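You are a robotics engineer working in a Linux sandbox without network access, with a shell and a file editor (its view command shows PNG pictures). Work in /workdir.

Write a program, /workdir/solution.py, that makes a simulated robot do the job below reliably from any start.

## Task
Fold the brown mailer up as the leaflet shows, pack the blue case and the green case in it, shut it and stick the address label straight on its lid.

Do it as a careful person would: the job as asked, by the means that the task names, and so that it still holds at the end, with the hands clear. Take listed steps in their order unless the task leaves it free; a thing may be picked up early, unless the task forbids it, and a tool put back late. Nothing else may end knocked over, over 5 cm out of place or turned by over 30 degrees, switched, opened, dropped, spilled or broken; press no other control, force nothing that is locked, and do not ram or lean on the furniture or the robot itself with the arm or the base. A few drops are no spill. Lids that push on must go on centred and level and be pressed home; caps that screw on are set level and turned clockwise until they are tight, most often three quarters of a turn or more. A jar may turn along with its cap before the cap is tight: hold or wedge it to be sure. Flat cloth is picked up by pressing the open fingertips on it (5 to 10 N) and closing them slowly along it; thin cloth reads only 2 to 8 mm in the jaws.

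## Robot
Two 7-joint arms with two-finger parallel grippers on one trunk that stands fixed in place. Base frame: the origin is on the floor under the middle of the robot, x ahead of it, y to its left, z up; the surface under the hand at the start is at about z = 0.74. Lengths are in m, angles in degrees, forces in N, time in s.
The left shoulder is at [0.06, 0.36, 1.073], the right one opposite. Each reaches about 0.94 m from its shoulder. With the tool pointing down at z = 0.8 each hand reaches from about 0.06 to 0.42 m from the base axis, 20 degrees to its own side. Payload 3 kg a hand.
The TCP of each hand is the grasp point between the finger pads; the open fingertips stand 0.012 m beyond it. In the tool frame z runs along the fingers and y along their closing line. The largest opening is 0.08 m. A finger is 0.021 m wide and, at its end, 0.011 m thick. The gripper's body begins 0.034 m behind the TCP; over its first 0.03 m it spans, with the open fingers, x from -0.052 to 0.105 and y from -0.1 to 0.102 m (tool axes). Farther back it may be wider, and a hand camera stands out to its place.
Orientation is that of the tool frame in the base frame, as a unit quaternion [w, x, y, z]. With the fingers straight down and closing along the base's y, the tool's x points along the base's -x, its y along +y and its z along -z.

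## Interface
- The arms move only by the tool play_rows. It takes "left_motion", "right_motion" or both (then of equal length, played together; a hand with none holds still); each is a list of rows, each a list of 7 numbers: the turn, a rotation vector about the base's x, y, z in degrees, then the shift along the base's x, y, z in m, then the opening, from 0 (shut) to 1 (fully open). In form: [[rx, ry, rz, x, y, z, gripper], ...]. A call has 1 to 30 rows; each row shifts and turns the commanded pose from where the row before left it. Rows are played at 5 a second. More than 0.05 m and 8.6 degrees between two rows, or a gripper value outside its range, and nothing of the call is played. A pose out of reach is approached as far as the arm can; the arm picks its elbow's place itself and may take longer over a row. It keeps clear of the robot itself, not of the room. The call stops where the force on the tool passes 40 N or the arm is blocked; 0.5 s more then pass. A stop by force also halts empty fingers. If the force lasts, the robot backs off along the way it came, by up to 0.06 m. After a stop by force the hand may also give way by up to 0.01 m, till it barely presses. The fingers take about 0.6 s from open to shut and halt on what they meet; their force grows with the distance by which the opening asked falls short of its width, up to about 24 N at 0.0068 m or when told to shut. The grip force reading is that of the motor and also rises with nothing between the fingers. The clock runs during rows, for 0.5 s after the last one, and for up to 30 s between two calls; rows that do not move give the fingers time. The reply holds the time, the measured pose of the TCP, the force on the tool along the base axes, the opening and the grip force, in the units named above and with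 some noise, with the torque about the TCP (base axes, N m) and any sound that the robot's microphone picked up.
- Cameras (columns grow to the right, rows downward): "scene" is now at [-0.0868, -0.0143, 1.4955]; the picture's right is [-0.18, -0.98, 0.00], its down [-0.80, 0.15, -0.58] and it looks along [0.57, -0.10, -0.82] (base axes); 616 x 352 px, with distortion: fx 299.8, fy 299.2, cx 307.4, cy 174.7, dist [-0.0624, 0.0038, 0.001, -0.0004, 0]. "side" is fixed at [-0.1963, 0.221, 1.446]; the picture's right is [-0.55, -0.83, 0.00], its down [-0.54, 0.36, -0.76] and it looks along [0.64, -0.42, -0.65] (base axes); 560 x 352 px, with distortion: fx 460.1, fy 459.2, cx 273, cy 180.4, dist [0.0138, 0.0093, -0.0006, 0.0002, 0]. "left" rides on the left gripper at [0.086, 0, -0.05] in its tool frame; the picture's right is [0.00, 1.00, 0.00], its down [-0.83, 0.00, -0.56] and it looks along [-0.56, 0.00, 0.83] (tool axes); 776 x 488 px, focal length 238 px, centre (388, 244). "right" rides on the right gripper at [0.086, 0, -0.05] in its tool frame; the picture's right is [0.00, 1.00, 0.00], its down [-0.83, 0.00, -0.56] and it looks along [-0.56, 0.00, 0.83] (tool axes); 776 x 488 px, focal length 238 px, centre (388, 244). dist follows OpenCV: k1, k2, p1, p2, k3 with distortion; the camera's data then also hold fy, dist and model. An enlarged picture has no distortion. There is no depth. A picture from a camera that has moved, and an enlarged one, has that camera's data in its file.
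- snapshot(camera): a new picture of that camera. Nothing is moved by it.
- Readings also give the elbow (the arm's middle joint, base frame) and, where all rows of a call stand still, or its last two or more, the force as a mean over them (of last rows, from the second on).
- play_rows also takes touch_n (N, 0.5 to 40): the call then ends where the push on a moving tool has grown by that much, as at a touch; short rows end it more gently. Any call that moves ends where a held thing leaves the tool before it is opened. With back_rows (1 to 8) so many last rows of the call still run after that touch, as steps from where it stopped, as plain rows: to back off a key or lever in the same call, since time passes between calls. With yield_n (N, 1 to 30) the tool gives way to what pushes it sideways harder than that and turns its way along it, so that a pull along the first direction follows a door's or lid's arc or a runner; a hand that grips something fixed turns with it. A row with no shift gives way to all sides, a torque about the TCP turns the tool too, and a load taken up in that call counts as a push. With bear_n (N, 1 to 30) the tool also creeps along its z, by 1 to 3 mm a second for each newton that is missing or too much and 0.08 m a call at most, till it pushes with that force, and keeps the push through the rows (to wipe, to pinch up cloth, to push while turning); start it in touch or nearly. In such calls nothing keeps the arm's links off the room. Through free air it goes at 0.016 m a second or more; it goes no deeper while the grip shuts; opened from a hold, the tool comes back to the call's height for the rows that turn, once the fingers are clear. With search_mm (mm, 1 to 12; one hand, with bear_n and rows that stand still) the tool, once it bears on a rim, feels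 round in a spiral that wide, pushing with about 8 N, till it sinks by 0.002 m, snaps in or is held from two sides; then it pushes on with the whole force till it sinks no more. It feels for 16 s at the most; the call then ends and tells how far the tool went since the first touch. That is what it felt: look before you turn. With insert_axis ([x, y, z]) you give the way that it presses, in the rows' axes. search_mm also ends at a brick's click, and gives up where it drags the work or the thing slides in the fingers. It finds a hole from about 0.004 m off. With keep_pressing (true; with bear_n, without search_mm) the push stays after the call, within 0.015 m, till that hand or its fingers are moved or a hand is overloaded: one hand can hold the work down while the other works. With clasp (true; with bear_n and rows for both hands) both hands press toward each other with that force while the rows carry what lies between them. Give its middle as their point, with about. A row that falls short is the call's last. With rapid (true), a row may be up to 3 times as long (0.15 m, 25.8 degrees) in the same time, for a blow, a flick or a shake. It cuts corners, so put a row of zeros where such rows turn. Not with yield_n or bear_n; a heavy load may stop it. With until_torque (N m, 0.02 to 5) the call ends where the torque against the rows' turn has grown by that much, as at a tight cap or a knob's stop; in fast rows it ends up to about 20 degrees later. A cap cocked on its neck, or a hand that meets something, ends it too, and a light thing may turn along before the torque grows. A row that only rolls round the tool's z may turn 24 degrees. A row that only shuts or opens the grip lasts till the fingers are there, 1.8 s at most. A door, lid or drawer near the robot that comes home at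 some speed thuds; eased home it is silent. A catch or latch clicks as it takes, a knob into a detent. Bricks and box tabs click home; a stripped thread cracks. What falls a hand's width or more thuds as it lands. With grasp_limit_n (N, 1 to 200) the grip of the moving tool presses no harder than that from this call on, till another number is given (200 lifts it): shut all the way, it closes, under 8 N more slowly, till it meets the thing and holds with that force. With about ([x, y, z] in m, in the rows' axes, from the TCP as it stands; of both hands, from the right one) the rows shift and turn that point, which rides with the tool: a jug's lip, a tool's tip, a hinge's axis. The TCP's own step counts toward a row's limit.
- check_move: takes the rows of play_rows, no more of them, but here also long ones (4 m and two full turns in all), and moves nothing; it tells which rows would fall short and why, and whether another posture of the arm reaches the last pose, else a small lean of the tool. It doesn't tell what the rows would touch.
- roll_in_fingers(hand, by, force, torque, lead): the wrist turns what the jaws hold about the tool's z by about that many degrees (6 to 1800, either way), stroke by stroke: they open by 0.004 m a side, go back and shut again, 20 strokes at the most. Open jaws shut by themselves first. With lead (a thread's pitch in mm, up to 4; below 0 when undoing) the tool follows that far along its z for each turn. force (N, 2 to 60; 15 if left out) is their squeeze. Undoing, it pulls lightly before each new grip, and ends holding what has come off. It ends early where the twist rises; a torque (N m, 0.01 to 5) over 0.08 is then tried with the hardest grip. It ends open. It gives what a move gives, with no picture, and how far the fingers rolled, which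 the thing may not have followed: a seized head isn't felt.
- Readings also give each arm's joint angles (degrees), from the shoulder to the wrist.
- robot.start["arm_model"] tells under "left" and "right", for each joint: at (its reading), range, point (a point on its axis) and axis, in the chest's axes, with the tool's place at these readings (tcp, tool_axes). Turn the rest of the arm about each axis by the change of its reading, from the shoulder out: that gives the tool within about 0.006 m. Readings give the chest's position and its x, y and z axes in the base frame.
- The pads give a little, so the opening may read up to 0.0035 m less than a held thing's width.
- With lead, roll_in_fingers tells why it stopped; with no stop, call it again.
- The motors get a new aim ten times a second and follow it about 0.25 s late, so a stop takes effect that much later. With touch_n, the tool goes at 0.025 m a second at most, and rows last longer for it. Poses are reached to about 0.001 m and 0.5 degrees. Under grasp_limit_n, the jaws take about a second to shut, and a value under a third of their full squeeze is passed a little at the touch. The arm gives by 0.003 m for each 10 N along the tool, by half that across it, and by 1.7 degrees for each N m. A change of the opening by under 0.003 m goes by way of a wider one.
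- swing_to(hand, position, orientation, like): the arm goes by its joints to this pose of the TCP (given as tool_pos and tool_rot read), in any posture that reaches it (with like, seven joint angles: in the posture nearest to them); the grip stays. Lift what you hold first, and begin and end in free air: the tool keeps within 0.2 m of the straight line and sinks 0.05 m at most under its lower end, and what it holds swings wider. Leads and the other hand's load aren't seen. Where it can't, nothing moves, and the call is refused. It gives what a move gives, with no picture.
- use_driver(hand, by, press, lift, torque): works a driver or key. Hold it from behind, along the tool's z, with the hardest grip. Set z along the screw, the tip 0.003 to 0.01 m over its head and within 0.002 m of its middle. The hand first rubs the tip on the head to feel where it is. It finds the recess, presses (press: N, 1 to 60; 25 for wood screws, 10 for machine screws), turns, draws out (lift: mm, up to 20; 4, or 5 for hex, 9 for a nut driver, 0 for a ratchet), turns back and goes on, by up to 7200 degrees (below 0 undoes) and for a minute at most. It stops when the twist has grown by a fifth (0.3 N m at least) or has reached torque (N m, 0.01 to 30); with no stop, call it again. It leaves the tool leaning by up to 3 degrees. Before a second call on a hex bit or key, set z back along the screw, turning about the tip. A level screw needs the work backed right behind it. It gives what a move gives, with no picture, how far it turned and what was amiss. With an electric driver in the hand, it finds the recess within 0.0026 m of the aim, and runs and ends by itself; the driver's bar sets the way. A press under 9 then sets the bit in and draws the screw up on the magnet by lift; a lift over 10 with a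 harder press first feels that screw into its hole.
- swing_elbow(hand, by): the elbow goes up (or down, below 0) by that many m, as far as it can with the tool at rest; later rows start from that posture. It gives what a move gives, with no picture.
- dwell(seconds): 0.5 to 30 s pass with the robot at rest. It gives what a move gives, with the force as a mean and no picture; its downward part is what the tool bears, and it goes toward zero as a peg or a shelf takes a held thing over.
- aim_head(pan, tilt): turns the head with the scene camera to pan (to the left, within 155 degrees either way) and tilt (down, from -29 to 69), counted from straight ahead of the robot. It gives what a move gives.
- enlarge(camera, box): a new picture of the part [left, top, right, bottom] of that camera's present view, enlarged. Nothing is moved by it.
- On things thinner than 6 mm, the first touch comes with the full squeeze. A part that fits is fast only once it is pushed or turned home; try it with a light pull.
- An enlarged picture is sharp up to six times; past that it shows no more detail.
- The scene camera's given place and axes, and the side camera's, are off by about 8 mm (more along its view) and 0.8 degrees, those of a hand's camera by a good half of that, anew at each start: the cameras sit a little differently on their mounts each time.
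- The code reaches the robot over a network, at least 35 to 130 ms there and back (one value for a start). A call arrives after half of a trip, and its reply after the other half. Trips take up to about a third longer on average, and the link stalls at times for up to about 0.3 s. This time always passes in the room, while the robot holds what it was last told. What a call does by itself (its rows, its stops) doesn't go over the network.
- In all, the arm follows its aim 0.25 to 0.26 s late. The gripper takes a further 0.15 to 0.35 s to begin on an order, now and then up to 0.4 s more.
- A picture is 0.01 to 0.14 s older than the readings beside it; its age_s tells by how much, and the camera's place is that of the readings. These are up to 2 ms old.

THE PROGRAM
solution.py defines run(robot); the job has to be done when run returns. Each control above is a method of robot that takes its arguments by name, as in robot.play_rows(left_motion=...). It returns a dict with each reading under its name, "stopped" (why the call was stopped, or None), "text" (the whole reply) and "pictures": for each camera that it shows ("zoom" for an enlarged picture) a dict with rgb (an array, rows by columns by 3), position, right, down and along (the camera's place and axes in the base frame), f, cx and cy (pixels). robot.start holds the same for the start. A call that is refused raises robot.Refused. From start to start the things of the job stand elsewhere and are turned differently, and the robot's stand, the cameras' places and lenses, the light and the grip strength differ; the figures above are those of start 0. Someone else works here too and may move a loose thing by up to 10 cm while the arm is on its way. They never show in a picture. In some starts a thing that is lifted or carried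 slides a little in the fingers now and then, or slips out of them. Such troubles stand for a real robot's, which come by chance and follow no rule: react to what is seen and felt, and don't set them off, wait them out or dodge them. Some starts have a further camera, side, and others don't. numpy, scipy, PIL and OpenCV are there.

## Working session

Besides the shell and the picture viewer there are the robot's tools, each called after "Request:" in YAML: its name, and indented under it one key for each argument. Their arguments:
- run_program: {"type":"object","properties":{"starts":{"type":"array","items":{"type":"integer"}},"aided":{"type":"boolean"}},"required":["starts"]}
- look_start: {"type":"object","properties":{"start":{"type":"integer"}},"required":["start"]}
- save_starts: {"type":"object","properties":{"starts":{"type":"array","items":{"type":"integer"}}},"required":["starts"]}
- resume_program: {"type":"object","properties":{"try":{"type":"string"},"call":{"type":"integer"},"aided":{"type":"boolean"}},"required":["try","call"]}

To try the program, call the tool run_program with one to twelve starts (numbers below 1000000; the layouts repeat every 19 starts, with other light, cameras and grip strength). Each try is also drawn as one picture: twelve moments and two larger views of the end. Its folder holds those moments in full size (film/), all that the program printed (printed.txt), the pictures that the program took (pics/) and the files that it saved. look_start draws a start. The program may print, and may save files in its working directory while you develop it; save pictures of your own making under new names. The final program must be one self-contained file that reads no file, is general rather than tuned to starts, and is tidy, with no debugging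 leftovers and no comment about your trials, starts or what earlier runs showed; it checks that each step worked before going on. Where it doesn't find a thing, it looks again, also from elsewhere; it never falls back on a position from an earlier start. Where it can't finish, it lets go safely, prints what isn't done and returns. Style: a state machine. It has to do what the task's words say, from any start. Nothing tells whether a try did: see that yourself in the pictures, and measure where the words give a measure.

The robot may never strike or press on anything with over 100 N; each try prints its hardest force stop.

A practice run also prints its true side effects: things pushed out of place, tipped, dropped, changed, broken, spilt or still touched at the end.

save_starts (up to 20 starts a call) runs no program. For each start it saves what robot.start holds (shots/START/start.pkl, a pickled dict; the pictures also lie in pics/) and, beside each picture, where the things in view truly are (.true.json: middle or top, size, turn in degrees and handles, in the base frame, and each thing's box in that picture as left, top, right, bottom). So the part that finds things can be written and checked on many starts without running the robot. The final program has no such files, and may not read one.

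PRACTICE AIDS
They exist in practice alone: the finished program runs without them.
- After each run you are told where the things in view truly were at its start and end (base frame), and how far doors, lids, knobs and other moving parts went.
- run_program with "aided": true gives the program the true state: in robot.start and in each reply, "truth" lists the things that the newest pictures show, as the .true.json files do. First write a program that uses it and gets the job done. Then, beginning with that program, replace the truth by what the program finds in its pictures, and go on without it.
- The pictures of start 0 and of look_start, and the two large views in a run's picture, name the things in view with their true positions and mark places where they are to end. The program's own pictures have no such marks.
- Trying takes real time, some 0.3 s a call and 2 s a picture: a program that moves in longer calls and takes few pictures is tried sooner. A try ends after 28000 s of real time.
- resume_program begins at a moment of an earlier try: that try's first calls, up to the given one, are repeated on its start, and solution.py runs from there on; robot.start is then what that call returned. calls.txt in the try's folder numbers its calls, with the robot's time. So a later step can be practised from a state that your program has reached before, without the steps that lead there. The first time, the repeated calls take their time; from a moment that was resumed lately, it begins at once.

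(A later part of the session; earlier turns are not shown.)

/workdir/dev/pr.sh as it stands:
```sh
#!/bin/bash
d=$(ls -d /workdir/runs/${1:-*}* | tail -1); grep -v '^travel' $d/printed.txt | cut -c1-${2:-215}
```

Request:
resume_program:
  try: "051_start8"
  call: 214
  aided: true

```text
start 8: the program ran to its end; ended at 653 s after 302 calls; force stops 0; side effects: none; picture: runs/055_start8/film.png
truly, at the start (base frame, m): brown mailer middle [0.528, -0.121, 0.741], turned -104.0 degrees; case middle [0.734, 0.2, 0.748], turned 80.0 degrees; brown mailer inside top [0.532, -0.122, 0.743], turned -104.0 degrees; case middle [0.669, 0.064, 0.748], turned -111.0 degrees; address label middle [0.65, -0.473, 0.815], turned -63.0 degrees; brown mailer left inner wall middle [0.571, 0.051, 0.741], turned to -0.0 degrees (shut 90.0, open 0.0); guide pin middle [0.54, 0.315, 0.792], turned -90.0 degrees; brown mailer left wall top middle [0.563, 0.02, 0.741], turned to -0.0 degrees (shut 90.0, open 0.0); small black plate middle [0.655, 0.325, 0.76], turned -90.0 degrees; guide pin middle [0.49, 0.315, 0.792], turned -90.0 degrees; brown mailer left outer wall middle [0.555, -0.011, 0.741], turned to -0.0 degrees (shut 90.0, open 0.0); brown mailer left back ear middle [0.623, -0.042, 0.741], turned to 0.0 degrees (shut 90.0, open 0.0); pin block middle [0.515, 0.315, 0.752], turned -90.0 degrees; brown mailer right inner wall middle [0.486, -0.292, 0.741], turned to -0.0 degrees (shut 90.0, open 0.0); brown mailer right wall top middle [0.494, -0.261, 0.741], turned to -0.0 degrees (shut 90.0, open 0.0); brown mailer right back ear middle [0.575, -0.235, 0.741], turned to 0.0 degrees (shut 90.0, open 0.0)
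truly, at the end (base frame, m): brown mailer middle [0.442, -0.13, 0.741], turned -110.0 degrees; case middle [0.442, -0.124, 0.767], turned 70.0 degrees; brown mailer inside top [0.446, -0.132, 0.743], turned -110.0 degrees; case middle [0.442, -0.127, 0.751], turned -110.0 degrees; address label middle [0.65, -0.473, 0.815], turned -63.0 degrees; brown mailer tuck flap middle [0.43, -0.126, 0.855], turned to 68.0 degrees (shut 90.0, open 0.0); brown mailer left wall top middle [0.471, -0.055, 0.799], turned to 93.7 degrees (shut 90.0, open 0.0); brown mailer left lid wing middle [0.514, -0.058, 0.831], turned to -10.7 degrees (shut 90.0, open 0.0); brown mailer lid middle [0.479, -0.144, 0.829], turned to 61.2 degrees (shut 90.0, open 0.0); brown mailer left front ear middle [0.443, -0.045, 0.771], turned to 89.3 degrees (shut 90.0, open 0.0); brown mailer left outer wall middle [0.472, -0.052, 0.771], turned to 89.4 degrees (shut 90.0, open 0.0); brown mailer right lid wing middle [0.441, -0.202, 0.816], turned to 101.0 degrees (shut 90.0, open 0.0); brown mailer left inner wall middle [0.469, -0.059, 0.771], turned to 85.6 degrees (shut 90.0, open 0.0); brown mailer left back ear middle [0.505, -0.068, 0.774], turned to 89.1 degrees (shut 90.0, open 0.0); brown mailer right wall top middle [0.414, -0.206, 0.799], turned to 91.5 degrees (shut 90.0, open 0.0); brown mailer right inner wall middle [0.416, -0.202, 0.771], turned to 87.7 degrees (shut 90.0, open 0.0)
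truly, parts that move: brown mailer left inner wall turns from 90 (shut) to 0 (open) degrees: -0 at the start, -0 to -0 on the way, -0 at the end; brown mailer left wall top turns from 90 (shut) to 0 (open) degrees: -0 at the start, -0 to -0 on the way, -0 at the end; brown mailer left outer wall turns from 90 (shut) to 0 (open) degrees: -0 at the start, -0 to -0 on the way, -0 at the end; brown mailer left back ear turns from 90 (shut) to 0 (open) degrees: 0 at the start, 0 to 0 on the way, 0 at the end; brown mailer right inner wall turns from 90 (shut) to 0 (open) degrees: -0 at the start, -0 to -0 on the way, -0 at the end; brown mailer right wall top turns from 90 (shut) to 0 (open) degrees: -0 at the start, -0 to -0 on the way, -0 at the end; brown mailer right back ear turns from 90 (shut) to 0 (open) degrees: 0 at the start, 0 to 0 on the way, 0 at the end; brown mailer right wall top turns from 90 (shut) to 0 (open) degrees: -1.1 at the start, -1.1 to -1.1 on the way, -1.1 at the end
uck=97 low=90 liw=84 rlw=101 lid=-5 lbe=89 fw=91 bw=57 rbe=89 llw=16 BW=62 @[2. 8. 6.] 1 5
back     t=620 r p[ 35.4  50.7 179.6] e[-0.6 -0.1  3.5] F[ 1.1  1.9 -0.9] T[ -0.2 -15.8 -12. ] w2.0  | lwt=96 tuck=44 lfe=89 low=90 liw=84 lbe=89 rlw=101 lid=13 fw=91 bw=70 BW=72 @[2. 5. 3.] -0 2
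CREASED t=622 lwt=96 lfe=89 low=90 liw=84 lbe=89 tuck=45 fw=91 llw=8 rlw=101 bw=70 lid=4 site [ 459. -134.  740.] -108.0
tipped   t=628 r p[ 34.2  58.  163.1] e[-1.8  2.   5. ] F[ 1.5  1.9 -0.3] T[-2.5 -1.9  1. ] w51.7  | lwt=96 tuck=67 low=90 liw=84 lid=18 rlw=101 lbe=89 fw=91 llw=-4 bw=70 rwt=92 BW=71 @[ 0. -1.  2.] -1 0
bent     t=631 r p[ 34.1  49.7 150.4] e[-1.9  0.7  6.3] F[ 0.5 -0.   3.7] T[-8.5  0.4  4. ] w51.7  | lwt=96 tuck=105 low=90 liw=84 rlw=101 lid=18 lbe=89 fw=91 llw=-3 rwt=92 bw=70 BW=71 @[ 0. -1.  2.] -1 0
LEFT TOOL row 8
roof     t=634 r p[ 34.   43.1 130.9] e[-2.   0.1  2.1] F[-3.8 -0.5  9. ] T[-10.1   2.   -8. ] w31.5 ['stopped in row 8 (right hand): the held thing left the tool; the commanded pose is now the measured oneclock: 633.9'] | lwt=96 tuck=116 lid=37 rlw=101 low=90 liw=84 lbe=89 fw=91 rwt=92 llw=-15 rbe=89 BW=64 @[ 1. -2.  1.] -1 0
free     t=635 r p[ 34.6  42.6 130.9] e[-1.4 -0.4  2.1] F[-1.2 -0.6  7.8] T[-2.9 -0.9 -4. ] w31.6  | tuck=116 lid=38 rlw=101 lwt=95 low=90 liw=84 rwt=92 rbe=89 llw=-3 bw=64 lbe=89 BW=65 @[ 0. -1.  2.] -1 0
146      t=640 r p[35.9 -0.8 92.7] e[-0.1  0.  -0.3] F[ 0.4 -0.1  0.9] T[0.6 1.3 4. ] w31.2  | tuck=114 lid=81 rlw=101 rwt=92 riw=88 lwt=95 row=90 fw=91 rfe=89 rbe=89 llw=-3 BW=66 @[2. 3. 1.] 0 0
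in       t=642 r p[35.2 -6.7 80.2] e[-0.8  0.1  0.6] F[-0.1 -0.4  2.8] T[-1.9  2.5 -4. ] w31.0  | tuck=114 lid=89 rwt=92 rlw=101 riw=88 fw=91 rfe=89 row=90 lwt=95 rbe=89 llw=-3 BW=68 @[2. 5. 1.] 0 0
178      t=647 r p[ 36.8 -15.6  80.7] e[0.8 1.  4.2] F[ 2.   0.  10.2] T[31.6 -3.4 -3. ] w51.5  | lid=104 rwt=92 tuck=68 rlw=101 riw=88 lwt=94 row=89 rfe=89 llw=-34 fw=83 rbe=89 BW=66 @[  3. -12.   1.] 0 0
home     t=650 r p[ 36.8 -15.7  80.5] e[0.8 0.8 2.2] F[1.1 0.2 7.4] T[29.7 -4.  -5. ] w51.9  | lid=104 rwt=92 tuck=68 rlw=101 riw=88 lwt=94 row=89 rfe=89 llw=-35 fw=83 rbe=89 BW=66 @[  3. -12.   1.] 0 0
CLOSED t=652 tuck=68 lwt=94 llw=-11 lid=61 low=89 rlw=101 liw=86 lbe=89 rwt=92 riw=88 row=89 site [ 442. -130.  740.] -110.2
END      t=652 r p[ 30.8   0.5 153. ] e[-2.7 -1.4 -0.3] F[ 0.8 -0.9 -0.4] T[-1.3  0.6  2. ] w51.7  | tuck=68 lwt=94 llw=-11 lid=61 lfe=89 low=89 rlw=101 liw=86 lbe=89 rwt=92 riw=88 BW=67 @[0. 0. 1.] 0 0
```

```bash
cd /workdir; dev/pr.sh 055 230 | sed -E 's/ ([lr][fb]e|[lr]ow)=(8[89]|9[01])//g'
```

```text
hold     t=310 r p[143.4   1.1  18.1] e[-0.6  1.1  6.9] F[-1.4 -4.5 22.9] T[-5.7 -6.3  2. ] w63.8 
shape t=310 rwt=-1 lwt=82 row=-0 riw=1 liw=98 rbe=65 rfe=86 llw=-0 site [ 466. -105.  740.] -93.2
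beside   t=319 l p[-78.7 113.7  41.4] e[ 0.3 -2.4  0.7] F[-0.7  0.5  0.1] T[ 0.2 -4.  -3. ] w59.7 
near     t=321 l p[-80.6  97.1  41.6] e[-1.6  1.   0.9] F[-1.8  2.9 -0.6] T[ -1.8  -3.1 -10. ] w59.5  | rwt=-1 row=3 riw=1 rbe=65 rfe=86 bw=75 liw=98 lwt=82 BW=74 @[ 0. -2.  6.] 0 3
pushed   t=323 l p[-80.   90.2  40.9] e[-1.   0.1  0.2] F[-3.9  3.3  1. ] T[ -8.8  -3.5 -14. ] w59.2  | riw=1 row=3 rbe=65 rfe=86 bw=75 liw=98 lwt=82 BW=75 @[ 0. -5.  6.] 1 3
SQUARED t=325 rwt=-0 riw=1 row=-0 rbe=65 rfe=86 llw=-1 rlw=0 lwt=82 liw=98 site [ 463. -106.  740.] -92.2
beside   t=328 l p[ -79.3 -119.    41.3] e[-0.2 -2.9  0.6] F[ 0.2  0.4 -0.3] T[-0.3  8.   0. ] w59.7 
near     t=330 l p[-79.1 -96.8  40. ] e[-0.  -0.7 -0.7] F[ 0.9 -1.7 -0.1] T[ 4.   0.2 -1. ] w59.6  | rwt=-1 riw=1 rbe=65 rfe=86 fw=88 liw=98 lwt=82 @[-0.  2.  2.] -1 0
pushed   t=332 l p[-79.6 -91.9  40.9] e[-0.5 -1.8  0.2] F[-0.7 -3.9  0.1] T[4.  0.2 0. ] w59.3  | rwt=-1 riw=1 rbe=65 rfe=86 fw=90 liw=98 lwt=82 @[-0.  5.  2.] -2 0
SQUARED t=333 rwt=-1 riw=1 row=-0 rbe=65 rfe=86 rlw=0 lwt=82 liw=98 fw=90 site [ 467. -106.  740.] -93.2
hold     t=349 l p[-77.   -9.   74.4] e[ 0.1 -1.1  6.7] F[-3.3 -3.9 22.3] T[-50.4 -12.8  -5. ] w45.9 
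HELD t=349 lwt=88 liw=91 riw=1 rwt=-1 llw=-0 row=0 rbe=65 rlw=0 rfe=86 site [ 466. -114.  740.] -95.3
feel     t=364 r p[172.    0.8  14.5] e[ 0.2  0.8 -2.6] F[0.6 0.5 3.3] T[-5.4 25.6  4. ] w74.2 
feel     t=366 r p[170.1   0.3  15.7] e[ 1.   0.3 -1.4] F[3.5 0.5 3.8] T[-9.5 26.2  5. ] w74.4 
feel     t=368 r p[170.    0.3  15.7] e[ 0.9  0.3 -1.4] F[3.1 0.7 4.1] T[-9.9 20.2  1. ] w74.4 
met      t=371 r p[169.9   0.2  15.6] e[1.3 0.2 0.8] F[ 4.5 -1.5  5.8] T[-6.8 19.5  8. ] w74.5 
lifted   t=374 r p[167.5   0.4  31.3] e[ 1.4  0.4 -0.9] F[ 4.7 -1.   0.3] T[ 0.5 -5.  -1. ] w74.9  | lwt=94 riw=4 rwt=4 liw=86 row=4 rbe=64 rfe=86 fw=90 BW=70 @[-0.  1.  1.] 0 0
86       t=378 r p[110.8  -1.3  72.6] e[ 1.  -1.3 -2.1] F[ 0.5  0.5 -0.1] T[-4.2  1.6  2. ] w74.1  | lwt=94 liw=85 rfe=86 rbe=64 BW=71 @[-0.  1.  1.] 0 0
RAISE    t=379 r p[148.8  -0.5  90.3] e[ 1.3 -0.5  0.7] F[-0.6 -0.4 -0.5] T[-2.7 -3.3  1. ] w74.1  | lwt=94 liw=85 rbe=64 rfe=86 BW=71 @[-0.  1.  1.] 0 0
feel     t=391 r p[172.8   0.9  15.1] e[ 0.3  0.9 -2.1] F[0.9 0.7 2.7] T[-7.  21.4 -2. ] w74.1 
feel     t=393 r p[171.    1.4  16.3] e[ 1.3  1.4 -0.9] F[4.3 0.5 3.7] T[-6.7 18.5  7. ] w74.5 
feel     t=395 r p[170.9   1.3  16.3] e[ 1.3  1.3 -0.9] F[4.4 0.4 2.4] T[-8.  21.3  6. ] w74.5 
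met      t=398 r p[170.8   1.3  16.2] e[1.1 1.3 1.3] F[3.7 0.8 3.5] T[-8.4 25.3  3. ] w74.6 
lifted   t=401 r p[168.2   0.8  31.3] e[ 1.2  0.8 -1. ] F[ 3.8 -0.3  0.2] T[-3.1 -9.3 -3. ] w74.3  | lwt=94 riw=7 rwt=6 liw=85 row=2 rbe=64 rfe=86 fw=90 BW=71 @[0. 0. 1.] 0 0
86       t=405 r p[111.5   1.3  73.9] e[ 0.6  1.3 -0.9] F[-0.3  0.7 -1. ] T[-3.8 -2.4 -4. ] w74.1  | lwt=94 liw=85 rbe=64 rfe=86 riw=1 BW=71 @[0. 0. 1.] 0 0
RAISE    t=406 r p[148.5  -1.   88.8] e[-0.  -1.  -0.9] F[-1.6  0.3 -0.1] T[1.9 1.2 0. ] w74.1  | lwt=94 liw=85 riw=1 rbe=64 rfe=86 BW=71 @[0. 0. 1.] 0 0
feel     t=418 r p[171.3   0.8  15.7] e[-0.1  0.8  0.3] F[-0.3  0.3 -0.7] T[ 0.9  1.1 -1. ] w74.3 
feel     t=420 r p[170.7  -0.9  16.1] e[ 1.1 -0.9  0.7] F[3.8 0.9 0. ] T[-2.5 -5.2 -3. ] w74.3 
met      t=423 r p[170.3   0.9  14. ] e[1.8 0.9 1.7] F[ 5.8 -2.5  5.3] T[-5.2 13.6  9. ] w74.6 
lifted   t=426 r p[168.   -0.3  31.5] e[ 1.1 -0.3  1.8] F[3.8 0.6 0.8] T[-4.2 -9.4  1. ] w74.7  | lwt=94 riw=7 rwt=6 liw=85 row=2 rbe=64 rfe=85 fw=90 BW=72 @[-0.  1.  1.] 0 0
86       t=430 r p[109.6  -0.   76.2] e[-0.1 -0.   4.1] F[0.6 1.1 2.8] T[  4.1 -11.7   1. ] w74.5  | lwt=94 liw=85 riw=81 rfe=85 rbe=64 rwt=10 BW=72 @[-1.  1.  1.] 0 0
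RAISE    t=432 r p[149.   -0.3  88.5] e[ 1.6 -0.3  1.4] F[ 0.6 -0.4 -0.9] T[-1.4  3.9  3. ] w74.0  | lwt=94 liw=85 riw=39 rwt=2 rbe=64 rfe=85 BW=72 @[-1.  1.  1.] 0 0
behind   t=437 r p[180.6  -6.9  50.8] e[ 0.6 -0.9  2.5] F[ 0.3 -0.1 -0.5] T[-1.1  0.9 -1. ] w0.3  | lwt=94 riw=61 liw=85 rwt=8 row=7 fw=90 rfe=85 rbe=64 BW=70 @[0. 0. 1.] 0 0
up       t=440 r p[121.1  -6.4  79.1] e[ 0.5 -0.4  1.4] F[1.6 0.2 0.9] T[-3.3  2.7  0. ] w73.4  | lwt=94 rwt=12 riw=76 liw=85 row=57 rfe=87 rbe=74 BW=70 @[0. 0. 1.] 0 0
flat     t=442 r p[75.6 -6.4 61.9] e[ 0.9 -0.4  2.9] F[-0.   1.3  2.4] T[-0.9 -1.1  0. ] w50.4  | riw=97 lwt=94 rwt=12 row=78 liw=85 rbe=84 BW=72 @[0. 0. 1.] 0 0
down     t=445 r p[65.2 -6.3 37.9] e[ 0.2 -0.3  2.9] F[-0.9  0.2  0.2] T[ 0.6  4.1 -4. ] w43.8  | riw=128 lwt=94 rwt=11 liw=85 fw=90 BW=72 @[0. 0. 1.] 0 0
shut     t=447 r p[79.9 -6.7 36.2] e[-0.1 -0.7  1.2] F[-3.7 -0.6  0.8] T[ 8.6  4.8 -7. ] w8.7  | riw=125 lwt=94 rwt=53 liw=85 fw=90 BW=72 @[1. 0. 1.] 0 0
palm     t=452 r p[81.1 -6.8 27.5] e[ 1.1 -0.8  3.2] F[-1.7 -1.5 10.8] T[-33.2   1.1  -7. ] w14.4 
LEFT TOOL row 3
seated   t=459 r p[79.6 -7.2 25.4] e[-0.4 -1.2  6.9] F[ 1.4 -5.9 23. ] T[1.8 2.2 3. ] w14.5 ['heard: click', 'stopped in row 3 (right hand): the held thing left the tool; the commanded pose is now the measured oneclock: 454.4']
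opened   t=460 r p[76.6 -6.1 31.5] e[ 0.6 -0.1 -3.5] F[ 0.9 -0.6 -0.2] T[ 1.2 -1.9  1. ] w36.3  | riw=87 lwt=94 rwt=92 liw=85 fw=90 BW=72 @[ 1. -1.  1.] 0 0
ROLL     t=463 r p[63.7 -5.7 90.4] e[ 1.7  0.3 -1.6] F[ 0.  -0.5 -0.5] T[-1.  -0.1  0. ] w69.8  | lwt=94 rwt=92 liw=85 riw=87 BW=70 @[ 1. -1.  1.] 0 0
shape t=463 lwt=94 rwt=92 liw=85 riw=87 rlw=0 llw=-0 site [ 467. -114.  740.] -95.2
shape t=463 lwt=94 rwt=92 liw=85 riw=87 rlw=0 llw=-0 site [ 467. -114.  740.] -95.2
pushed   t=476 r p[116.3  34.  107.7] e[ 0.2  0.5 -1. ] F[0.5 1.  0.9] T[-4.3  2.6  3. ] w55.7  | lwt=95 rlw=61 liw=84 llw=-1 rwt=92 lid=20 fw=91 BW=73 @[  7. -17.   2.] -13 0
swept    t=479 r p[ 58.9  56.6 109.4] e[1.8 1.1 0.7] F[3.5 0.9 2.3] T[0.4 7.1 7. ] w55.7  | rlw=138 lwt=95 liw=84 lid=9 tuck=-8 llw=-1 rwt=92 bw=71 BW=72 @[ 3. -8.  3.] -7 1
squeezed t=486 r p[ 58.1  47.6 109.3] e[1.  2.6 0.6] F[2.9 1.3 1.1] T[ 1.1 -0.9 -7. ] w7.4  | rlw=172 lwt=95 liw=84 lid=20 tuck=-8 llw=-1 rwt=92 bw=71 BW=71 @[ 3. -9.  3.] -7 1
WING t=490 lwt=95 liw=84 rlw=101 llw=-1 fw=90 rwt=92 bw=71 lid=10 site [ 458. -116.  740.] -102.0
hold     t=506 r p[76.3 -6.6 70.9] e[-0.8  1.2  8.2] F[-0.3 -4.7 27.2] T[-28.8   0.9  -3. ] w46.1 
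shape t=506 rwt=95 riw=86 rlw=101 lwt=94 liw=85 fw=90 site [ 457. -115.  740.] -102.1
pushed   t=517 l p[-118.1   35.2  109.2] e[-2.   1.7  0.5] F[-0.1  0.8  0.6] T[-0.4  2.   1. ] w55.7  | rwt=95 llw=19 riw=86 rlw=101 lwt=94 fw=90 BW=73 @[-1. -1.  2.] 2 0
swept    t=521 l p[-61.4  58.7 110.7] e[-4.4  3.2  2. ] F[-6.   3.6  3.4] T[ 11.2 -14.   15. ] w56.3  | rwt=94 llw=33 riw=86 lwt=94 rlw=104 liw=85 BW=72 @[ 8. 14.  6.] -10 3
squeezed t=523 l p[-69.5  54.1 112.4] e[-12.5   9.1   3.7] F[-19.3  12.1   7.8] T[ 44.8 -18.1  23. ] w2.2  | rwt=93 riw=87 rlw=106 lwt=94 fw=91 lid=19 BW=73 @[13. -7.  7.] 0 4
WING t=528 rwt=92 riw=87 rlw=110 fw=91 bw=72 llw=17 lid=11 lwt=93 site [ 455. -130.  740.] -107.0
case     t=539 l p[-271.2  148.5   19.8] e[-1.1 -1.   1.8] F[0.1 0.2 0. ] T[-1.8  2.6 -1. ] w51.1 
before   t=546 l p[-26.4 -50.8  89.4] e[-0.4  1.2  1.4] F[ 0.1 -0.8 -0.3] T[ 2.   3.7 -1. ] w51.1 
nudged   t=548 l p[-26.   -1.   73.7] e[ 0.  -0.   1.7] F[ 0.  -0.7 -0.2] T[6.  0.7 2. ] w51.1  | rwt=92 riw=87 lwt=93 liw=86 fw=91 BW=62 @[-0.  1.  2.] -1 1
lowered  t=550 l p[-25.9   0.   53.4] e[0.1 0.  7.4] F[-5.1 -5.9 17.3] T[-49.3   1.2 -14. ] w51.1  | rwt=92 riw=87 lwt=93 liw=86 fw=91 BW=57 @[-0.  1.  2.] -1 0
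released t=552 l p[-25.1  -0.1  55.3] e[ 0.9 -0.1  9.3] F[-0.4 -0.4  1.8] T[ 7.8 -1.9  1. ] w58.9  | rwt=92 riw=87 lwt=93 liw=86 fw=91 BW=58 @[1. 1. 2.] -1 1
[(array([395. , 175.3,   8. ]), 6, 0), (array([ 3.2,  0.1, 12. ]), 0, 1)]
PACKED t=555 rwt=92 riw=87 fw=91 rlw=101 bw=56 lwt=93 lid=7 site [ 456. -130.  740.] -107.0
case     t=565 l p[-417.8  166.1   16.7] e[ 0.9 -0.6 -1.3] F[-0.1  0.1 -0.2] T[0. 0. 0.] w51.0 
before   t=573 l p[-27.6 -52.   89.9] e[-1.6 -0.   1.9] F[-0.1 -1.  -0.5] T[-1.8  2.6 -3. ] w51.0 
nudged   t=575 l p[-28.7  -1.9  72.7] e[-2.7 -0.9  0.7] F[-0.8 -0.7 -1.5] T[ 3.8  1.2 -3. ] w51.0  | rwt=92 riw=87 lwt=93 liw=86 fw=91 BW=59 @[1. 0. 3.] 0 2
lowered  t=576 l p[-27.4  -1.4  54.3] e[-1.4 -1.4  4.3] F[-2.9 -3.7  9.8] T[-21.5   1.8  -8. ] w51.0  | rwt=92 riw=87 lwt=93 liw=86 fw=91 BW=57 @[1. 0. 2.] 0 1
released t=580 l p[-26.1  -1.3  55.9] e[-0.1 -1.3  5.9] F[-1.5  0.2  2.8] T[ 4.3 -3.9 -1. ] w58.7  | rwt=92 riw=87 lwt=93 liw=86 fw=91 BW=57 @[1. 0. 2.] 0 1
[(array([ 4.8, -1.5, 28. ]), 0, 1), (array([ 2.9, -0.9, 12. ]), 0, 1)]
PACKED t=583 rwt=92 riw=87 fw=91 rlw=101 bw=56 lwt=93 lid=7 site [ 456. -131.  740.] -107.0
hold     t=603 l p[-79.8 -33.   72. ] e[0.7 1.  8. ] F[-2.7 -6.1 26.6] T[-12.4  -4.   -3. ] w0.1 
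shape t=603 lwt=94 rwt=92 liw=86 riw=87 fw=91 site [ 456. -131.  740.] -107.6
pinch    t=613 r p[ 34.5 117.2 168.8] e[-1.5 -1.4  0.5] F[-0.4  0.2  2.1] T[-6.5 10.5 -7. ] w1.8  | lwt=95 tuck=26 liw=84 rlw=101 lid=7 fw=91 llw=16 bw=57 BW=57 @[1. 1. 1.] -0 0
bent     t=618 r p[ 34.5  93.9 152.8] e[-1.5 -3.1  0.3] F[-4.2 -7.3 -0.8] T[-50.1  -7.5  35. ] w2.0  | lwt=95 tuck=97 liw=84 rlw=101 lid=-5 fw=91 bw=57 llw=16 BW=62 @[2. 8. 6.] 1 5
back     t=620 r p[ 35.4  50.7 179.6] e[-0.6 -0.1  3.5] F[ 1.1  1.9 -0.9] T[ -0.2 -15.8 -12. ] w2.0  | lwt=96 tuck=44 liw=84 rlw=101 lid=13 fw=91 bw=70 BW=72 @[2. 5. 3.] -0 2
CREASED t=622 lwt=96 liw=84 tuck=45 fw=91 llw=8 rlw=101 bw=70 lid=4 site [ 459. -134.  740.] -108.0
tipped   t=628 r p[ 34.2  58.  163.1] e[-1.8  2.   5. ] F[ 1.5  1.9 -0.3] T[-2.5 -1.9  1. ] w51.7  | lwt=96 tuck=67 liw=84 lid=18 rlw=101 fw=91 llw=-4 bw=70 rwt=92 BW=71 @[ 0. -1.  2.] -1 0
bent     t=631 r p[ 34.1  49.7 150.4] e[-1.9  0.7  6.3] F[ 0.5 -0.   3.7] T[-8.5  0.4  4. ] w51.7  | lwt=96 tuck=105 liw=84 rlw=101 lid=18 fw=91 llw=-3 rwt=92 bw=70 BW=71 @[ 0. -1.  2.] -1 0
LEFT TOOL row 8
roof     t=634 r p[ 34.   43.1 130.9] e[-2.   0.1  2.1] F[-3.8 -0.5  9. ] T[-10.1   2.   -8. ] w31.5 ['stopped in row 8 (right hand): the held thing left the tool; the commanded pose is now the measured oneclock: 633.9'] | lwt=96 
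free     t=635 r p[ 34.6  42.6 130.9] e[-1.4 -0.4  2.1] F[-1.2 -0.6  7.8] T[-2.9 -0.9 -4. ] w31.6  | tuck=116 lid=38 rlw=101 lwt=95 liw=84 rwt=92 llw=-3 bw=64 BW=65 @[ 0. -1.  2.] -1 0
146      t=640 r p[35.9 -0.8 92.7] e[-0.1  0.  -0.3] F[ 0.4 -0.1  0.9] T[0.6 1.3 4. ] w31.2  | tuck=114 lid=81 rlw=101 rwt=92 riw=88 lwt=95 fw=91 llw=-3 BW=66 @[2. 3. 1.] 0 0
in       t=642 r p[35.2 -6.7 80.2] e[-0.8  0.1  0.6] F[-0.1 -0.4  2.8] T[-1.9  2.5 -4. ] w31.0  | tuck=114 lid=89 rwt=92 rlw=101 riw=88 fw=91 lwt=95 llw=-3 BW=68 @[2. 5. 1.] 0 0
178      t=647 r p[ 36.8 -15.6  80.7] e[0.8 1.  4.2] F[ 2.   0.  10.2] T[31.6 -3.4 -3. ] w51.5  | lid=104 rwt=92 tuck=68 rlw=101 riw=88 lwt=94 llw=-34 fw=83 BW=66 @[  3. -12.   1.] 0 0
home     t=650 r p[ 36.8 -15.7  80.5] e[0.8 0.8 2.2] F[1.1 0.2 7.4] T[29.7 -4.  -5. ] w51.9  | lid=104 rwt=92 tuck=68 rlw=101 riw=88 lwt=94 llw=-35 fw=83 BW=66 @[  3. -12.   1.] 0 0
CLOSED t=652 tuck=68 lwt=94 llw=-11 lid=61 rlw=101 liw=86 rwt=92 riw=88 site [ 442. -130.  740.] -110.2
END      t=652 r p[ 30.8   0.5 153. ] e[-2.7 -1.4 -0.3] F[ 0.8 -0.9 -0.4] T[-1.3  0.6  2. ] w51.7  | tuck=68 lwt=94 llw=-11 lid=61 rlw=101 liw=86 rwt=92 riw=88 BW=67 @[0. 0. 1.] 0 0
```

```bash
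cd /workdir; ls; ls dev; wc -l dev/*.py
```

```text
dev
pics
runs
shots
solution.py
start0
c1.py
clear.py
core.py
dbg.py
e1.py
e10.py
e11.py
e12.py
e13.py
e14.py
e15.py
e16.py
e17.py
e18.py
e19.py
e2.py
e20.py
e21.py
e22.py
e23.py
e24.py
e25.py
e26.py
e27.py
e28.py
e29.py
e3.py
e30.py
e4.py
e5.py
e6.py
e7.py
e8.py
e9.py
fold.py
fold_old.py
fold_v2.py
fold_v3.py
g.py
kin.py
lay.py
lib.py
m.py
mk.sh
mock.py
mont.py
ortho.py
pipe.py
pr.sh
stub.py
t.py
t1.py
t10.py
t11.py
t12.py
t13.py
t14.py
t2.py
t3.py
t4.py
t5.py
t6.py
t7.py
t8.py
t9.py
    12 dev/c1.py
    29 dev/clear.py
   239 dev/core.py
    72 dev/dbg.py
    15 dev/e1.py
    56 dev/e10.py
    21 dev/e11.py
    23 dev/e12.py
    13 dev/e13.py
    27 dev/e14.py
    18 dev/e15.py
    10 dev/e16.py
     7 dev/e17.py
    18 dev/e18.py
    19 dev/e19.py
    11 dev/e2.py
    24 dev/e20.py
    16 dev/e21.py
    13 dev/e22.py
    33 dev/e23.py
    25 dev/e24.py
    44 dev/e25.py
     5 dev/e26.py
     4 dev/e27.py
     6 dev/e28.py
    10 dev/e29.py
    22 dev/e3.py
    12 dev/e30.py
    21 dev/e4.py
    23 dev/e5.py
    21 dev/e6.py
    48 dev/e7.py
    34 dev/e8.py
    40 dev/e9.py
   356 dev/fold.py
   206 dev/fold_old.py
   210 dev/fold_v2.py
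   290 dev/fold_v3.py
     8 dev/g.py
    66 dev/kin.py
    15 dev/lay.py
    90 dev/lib.py
     7 dev/m.py
   179 dev/mock.py
    16 dev/mont.py
    20 dev/ortho.py
    72 dev/pipe.py
    23 dev/stub.py
    34 dev/t.py
    11 dev/t1.py
     6 dev/t10.py
     6 dev/t11.py
    11 dev/t12.py
    13 dev/t13.py
    12 dev/t14.py
    18 dev/t2.py
    17 dev/t3.py
    22 dev/t4.py
    11 dev/t5.py
     5 dev/t6.py
    16 dev/t7.py
     6 dev/t8.py
    12 dev/t9.py
  2749 total
```

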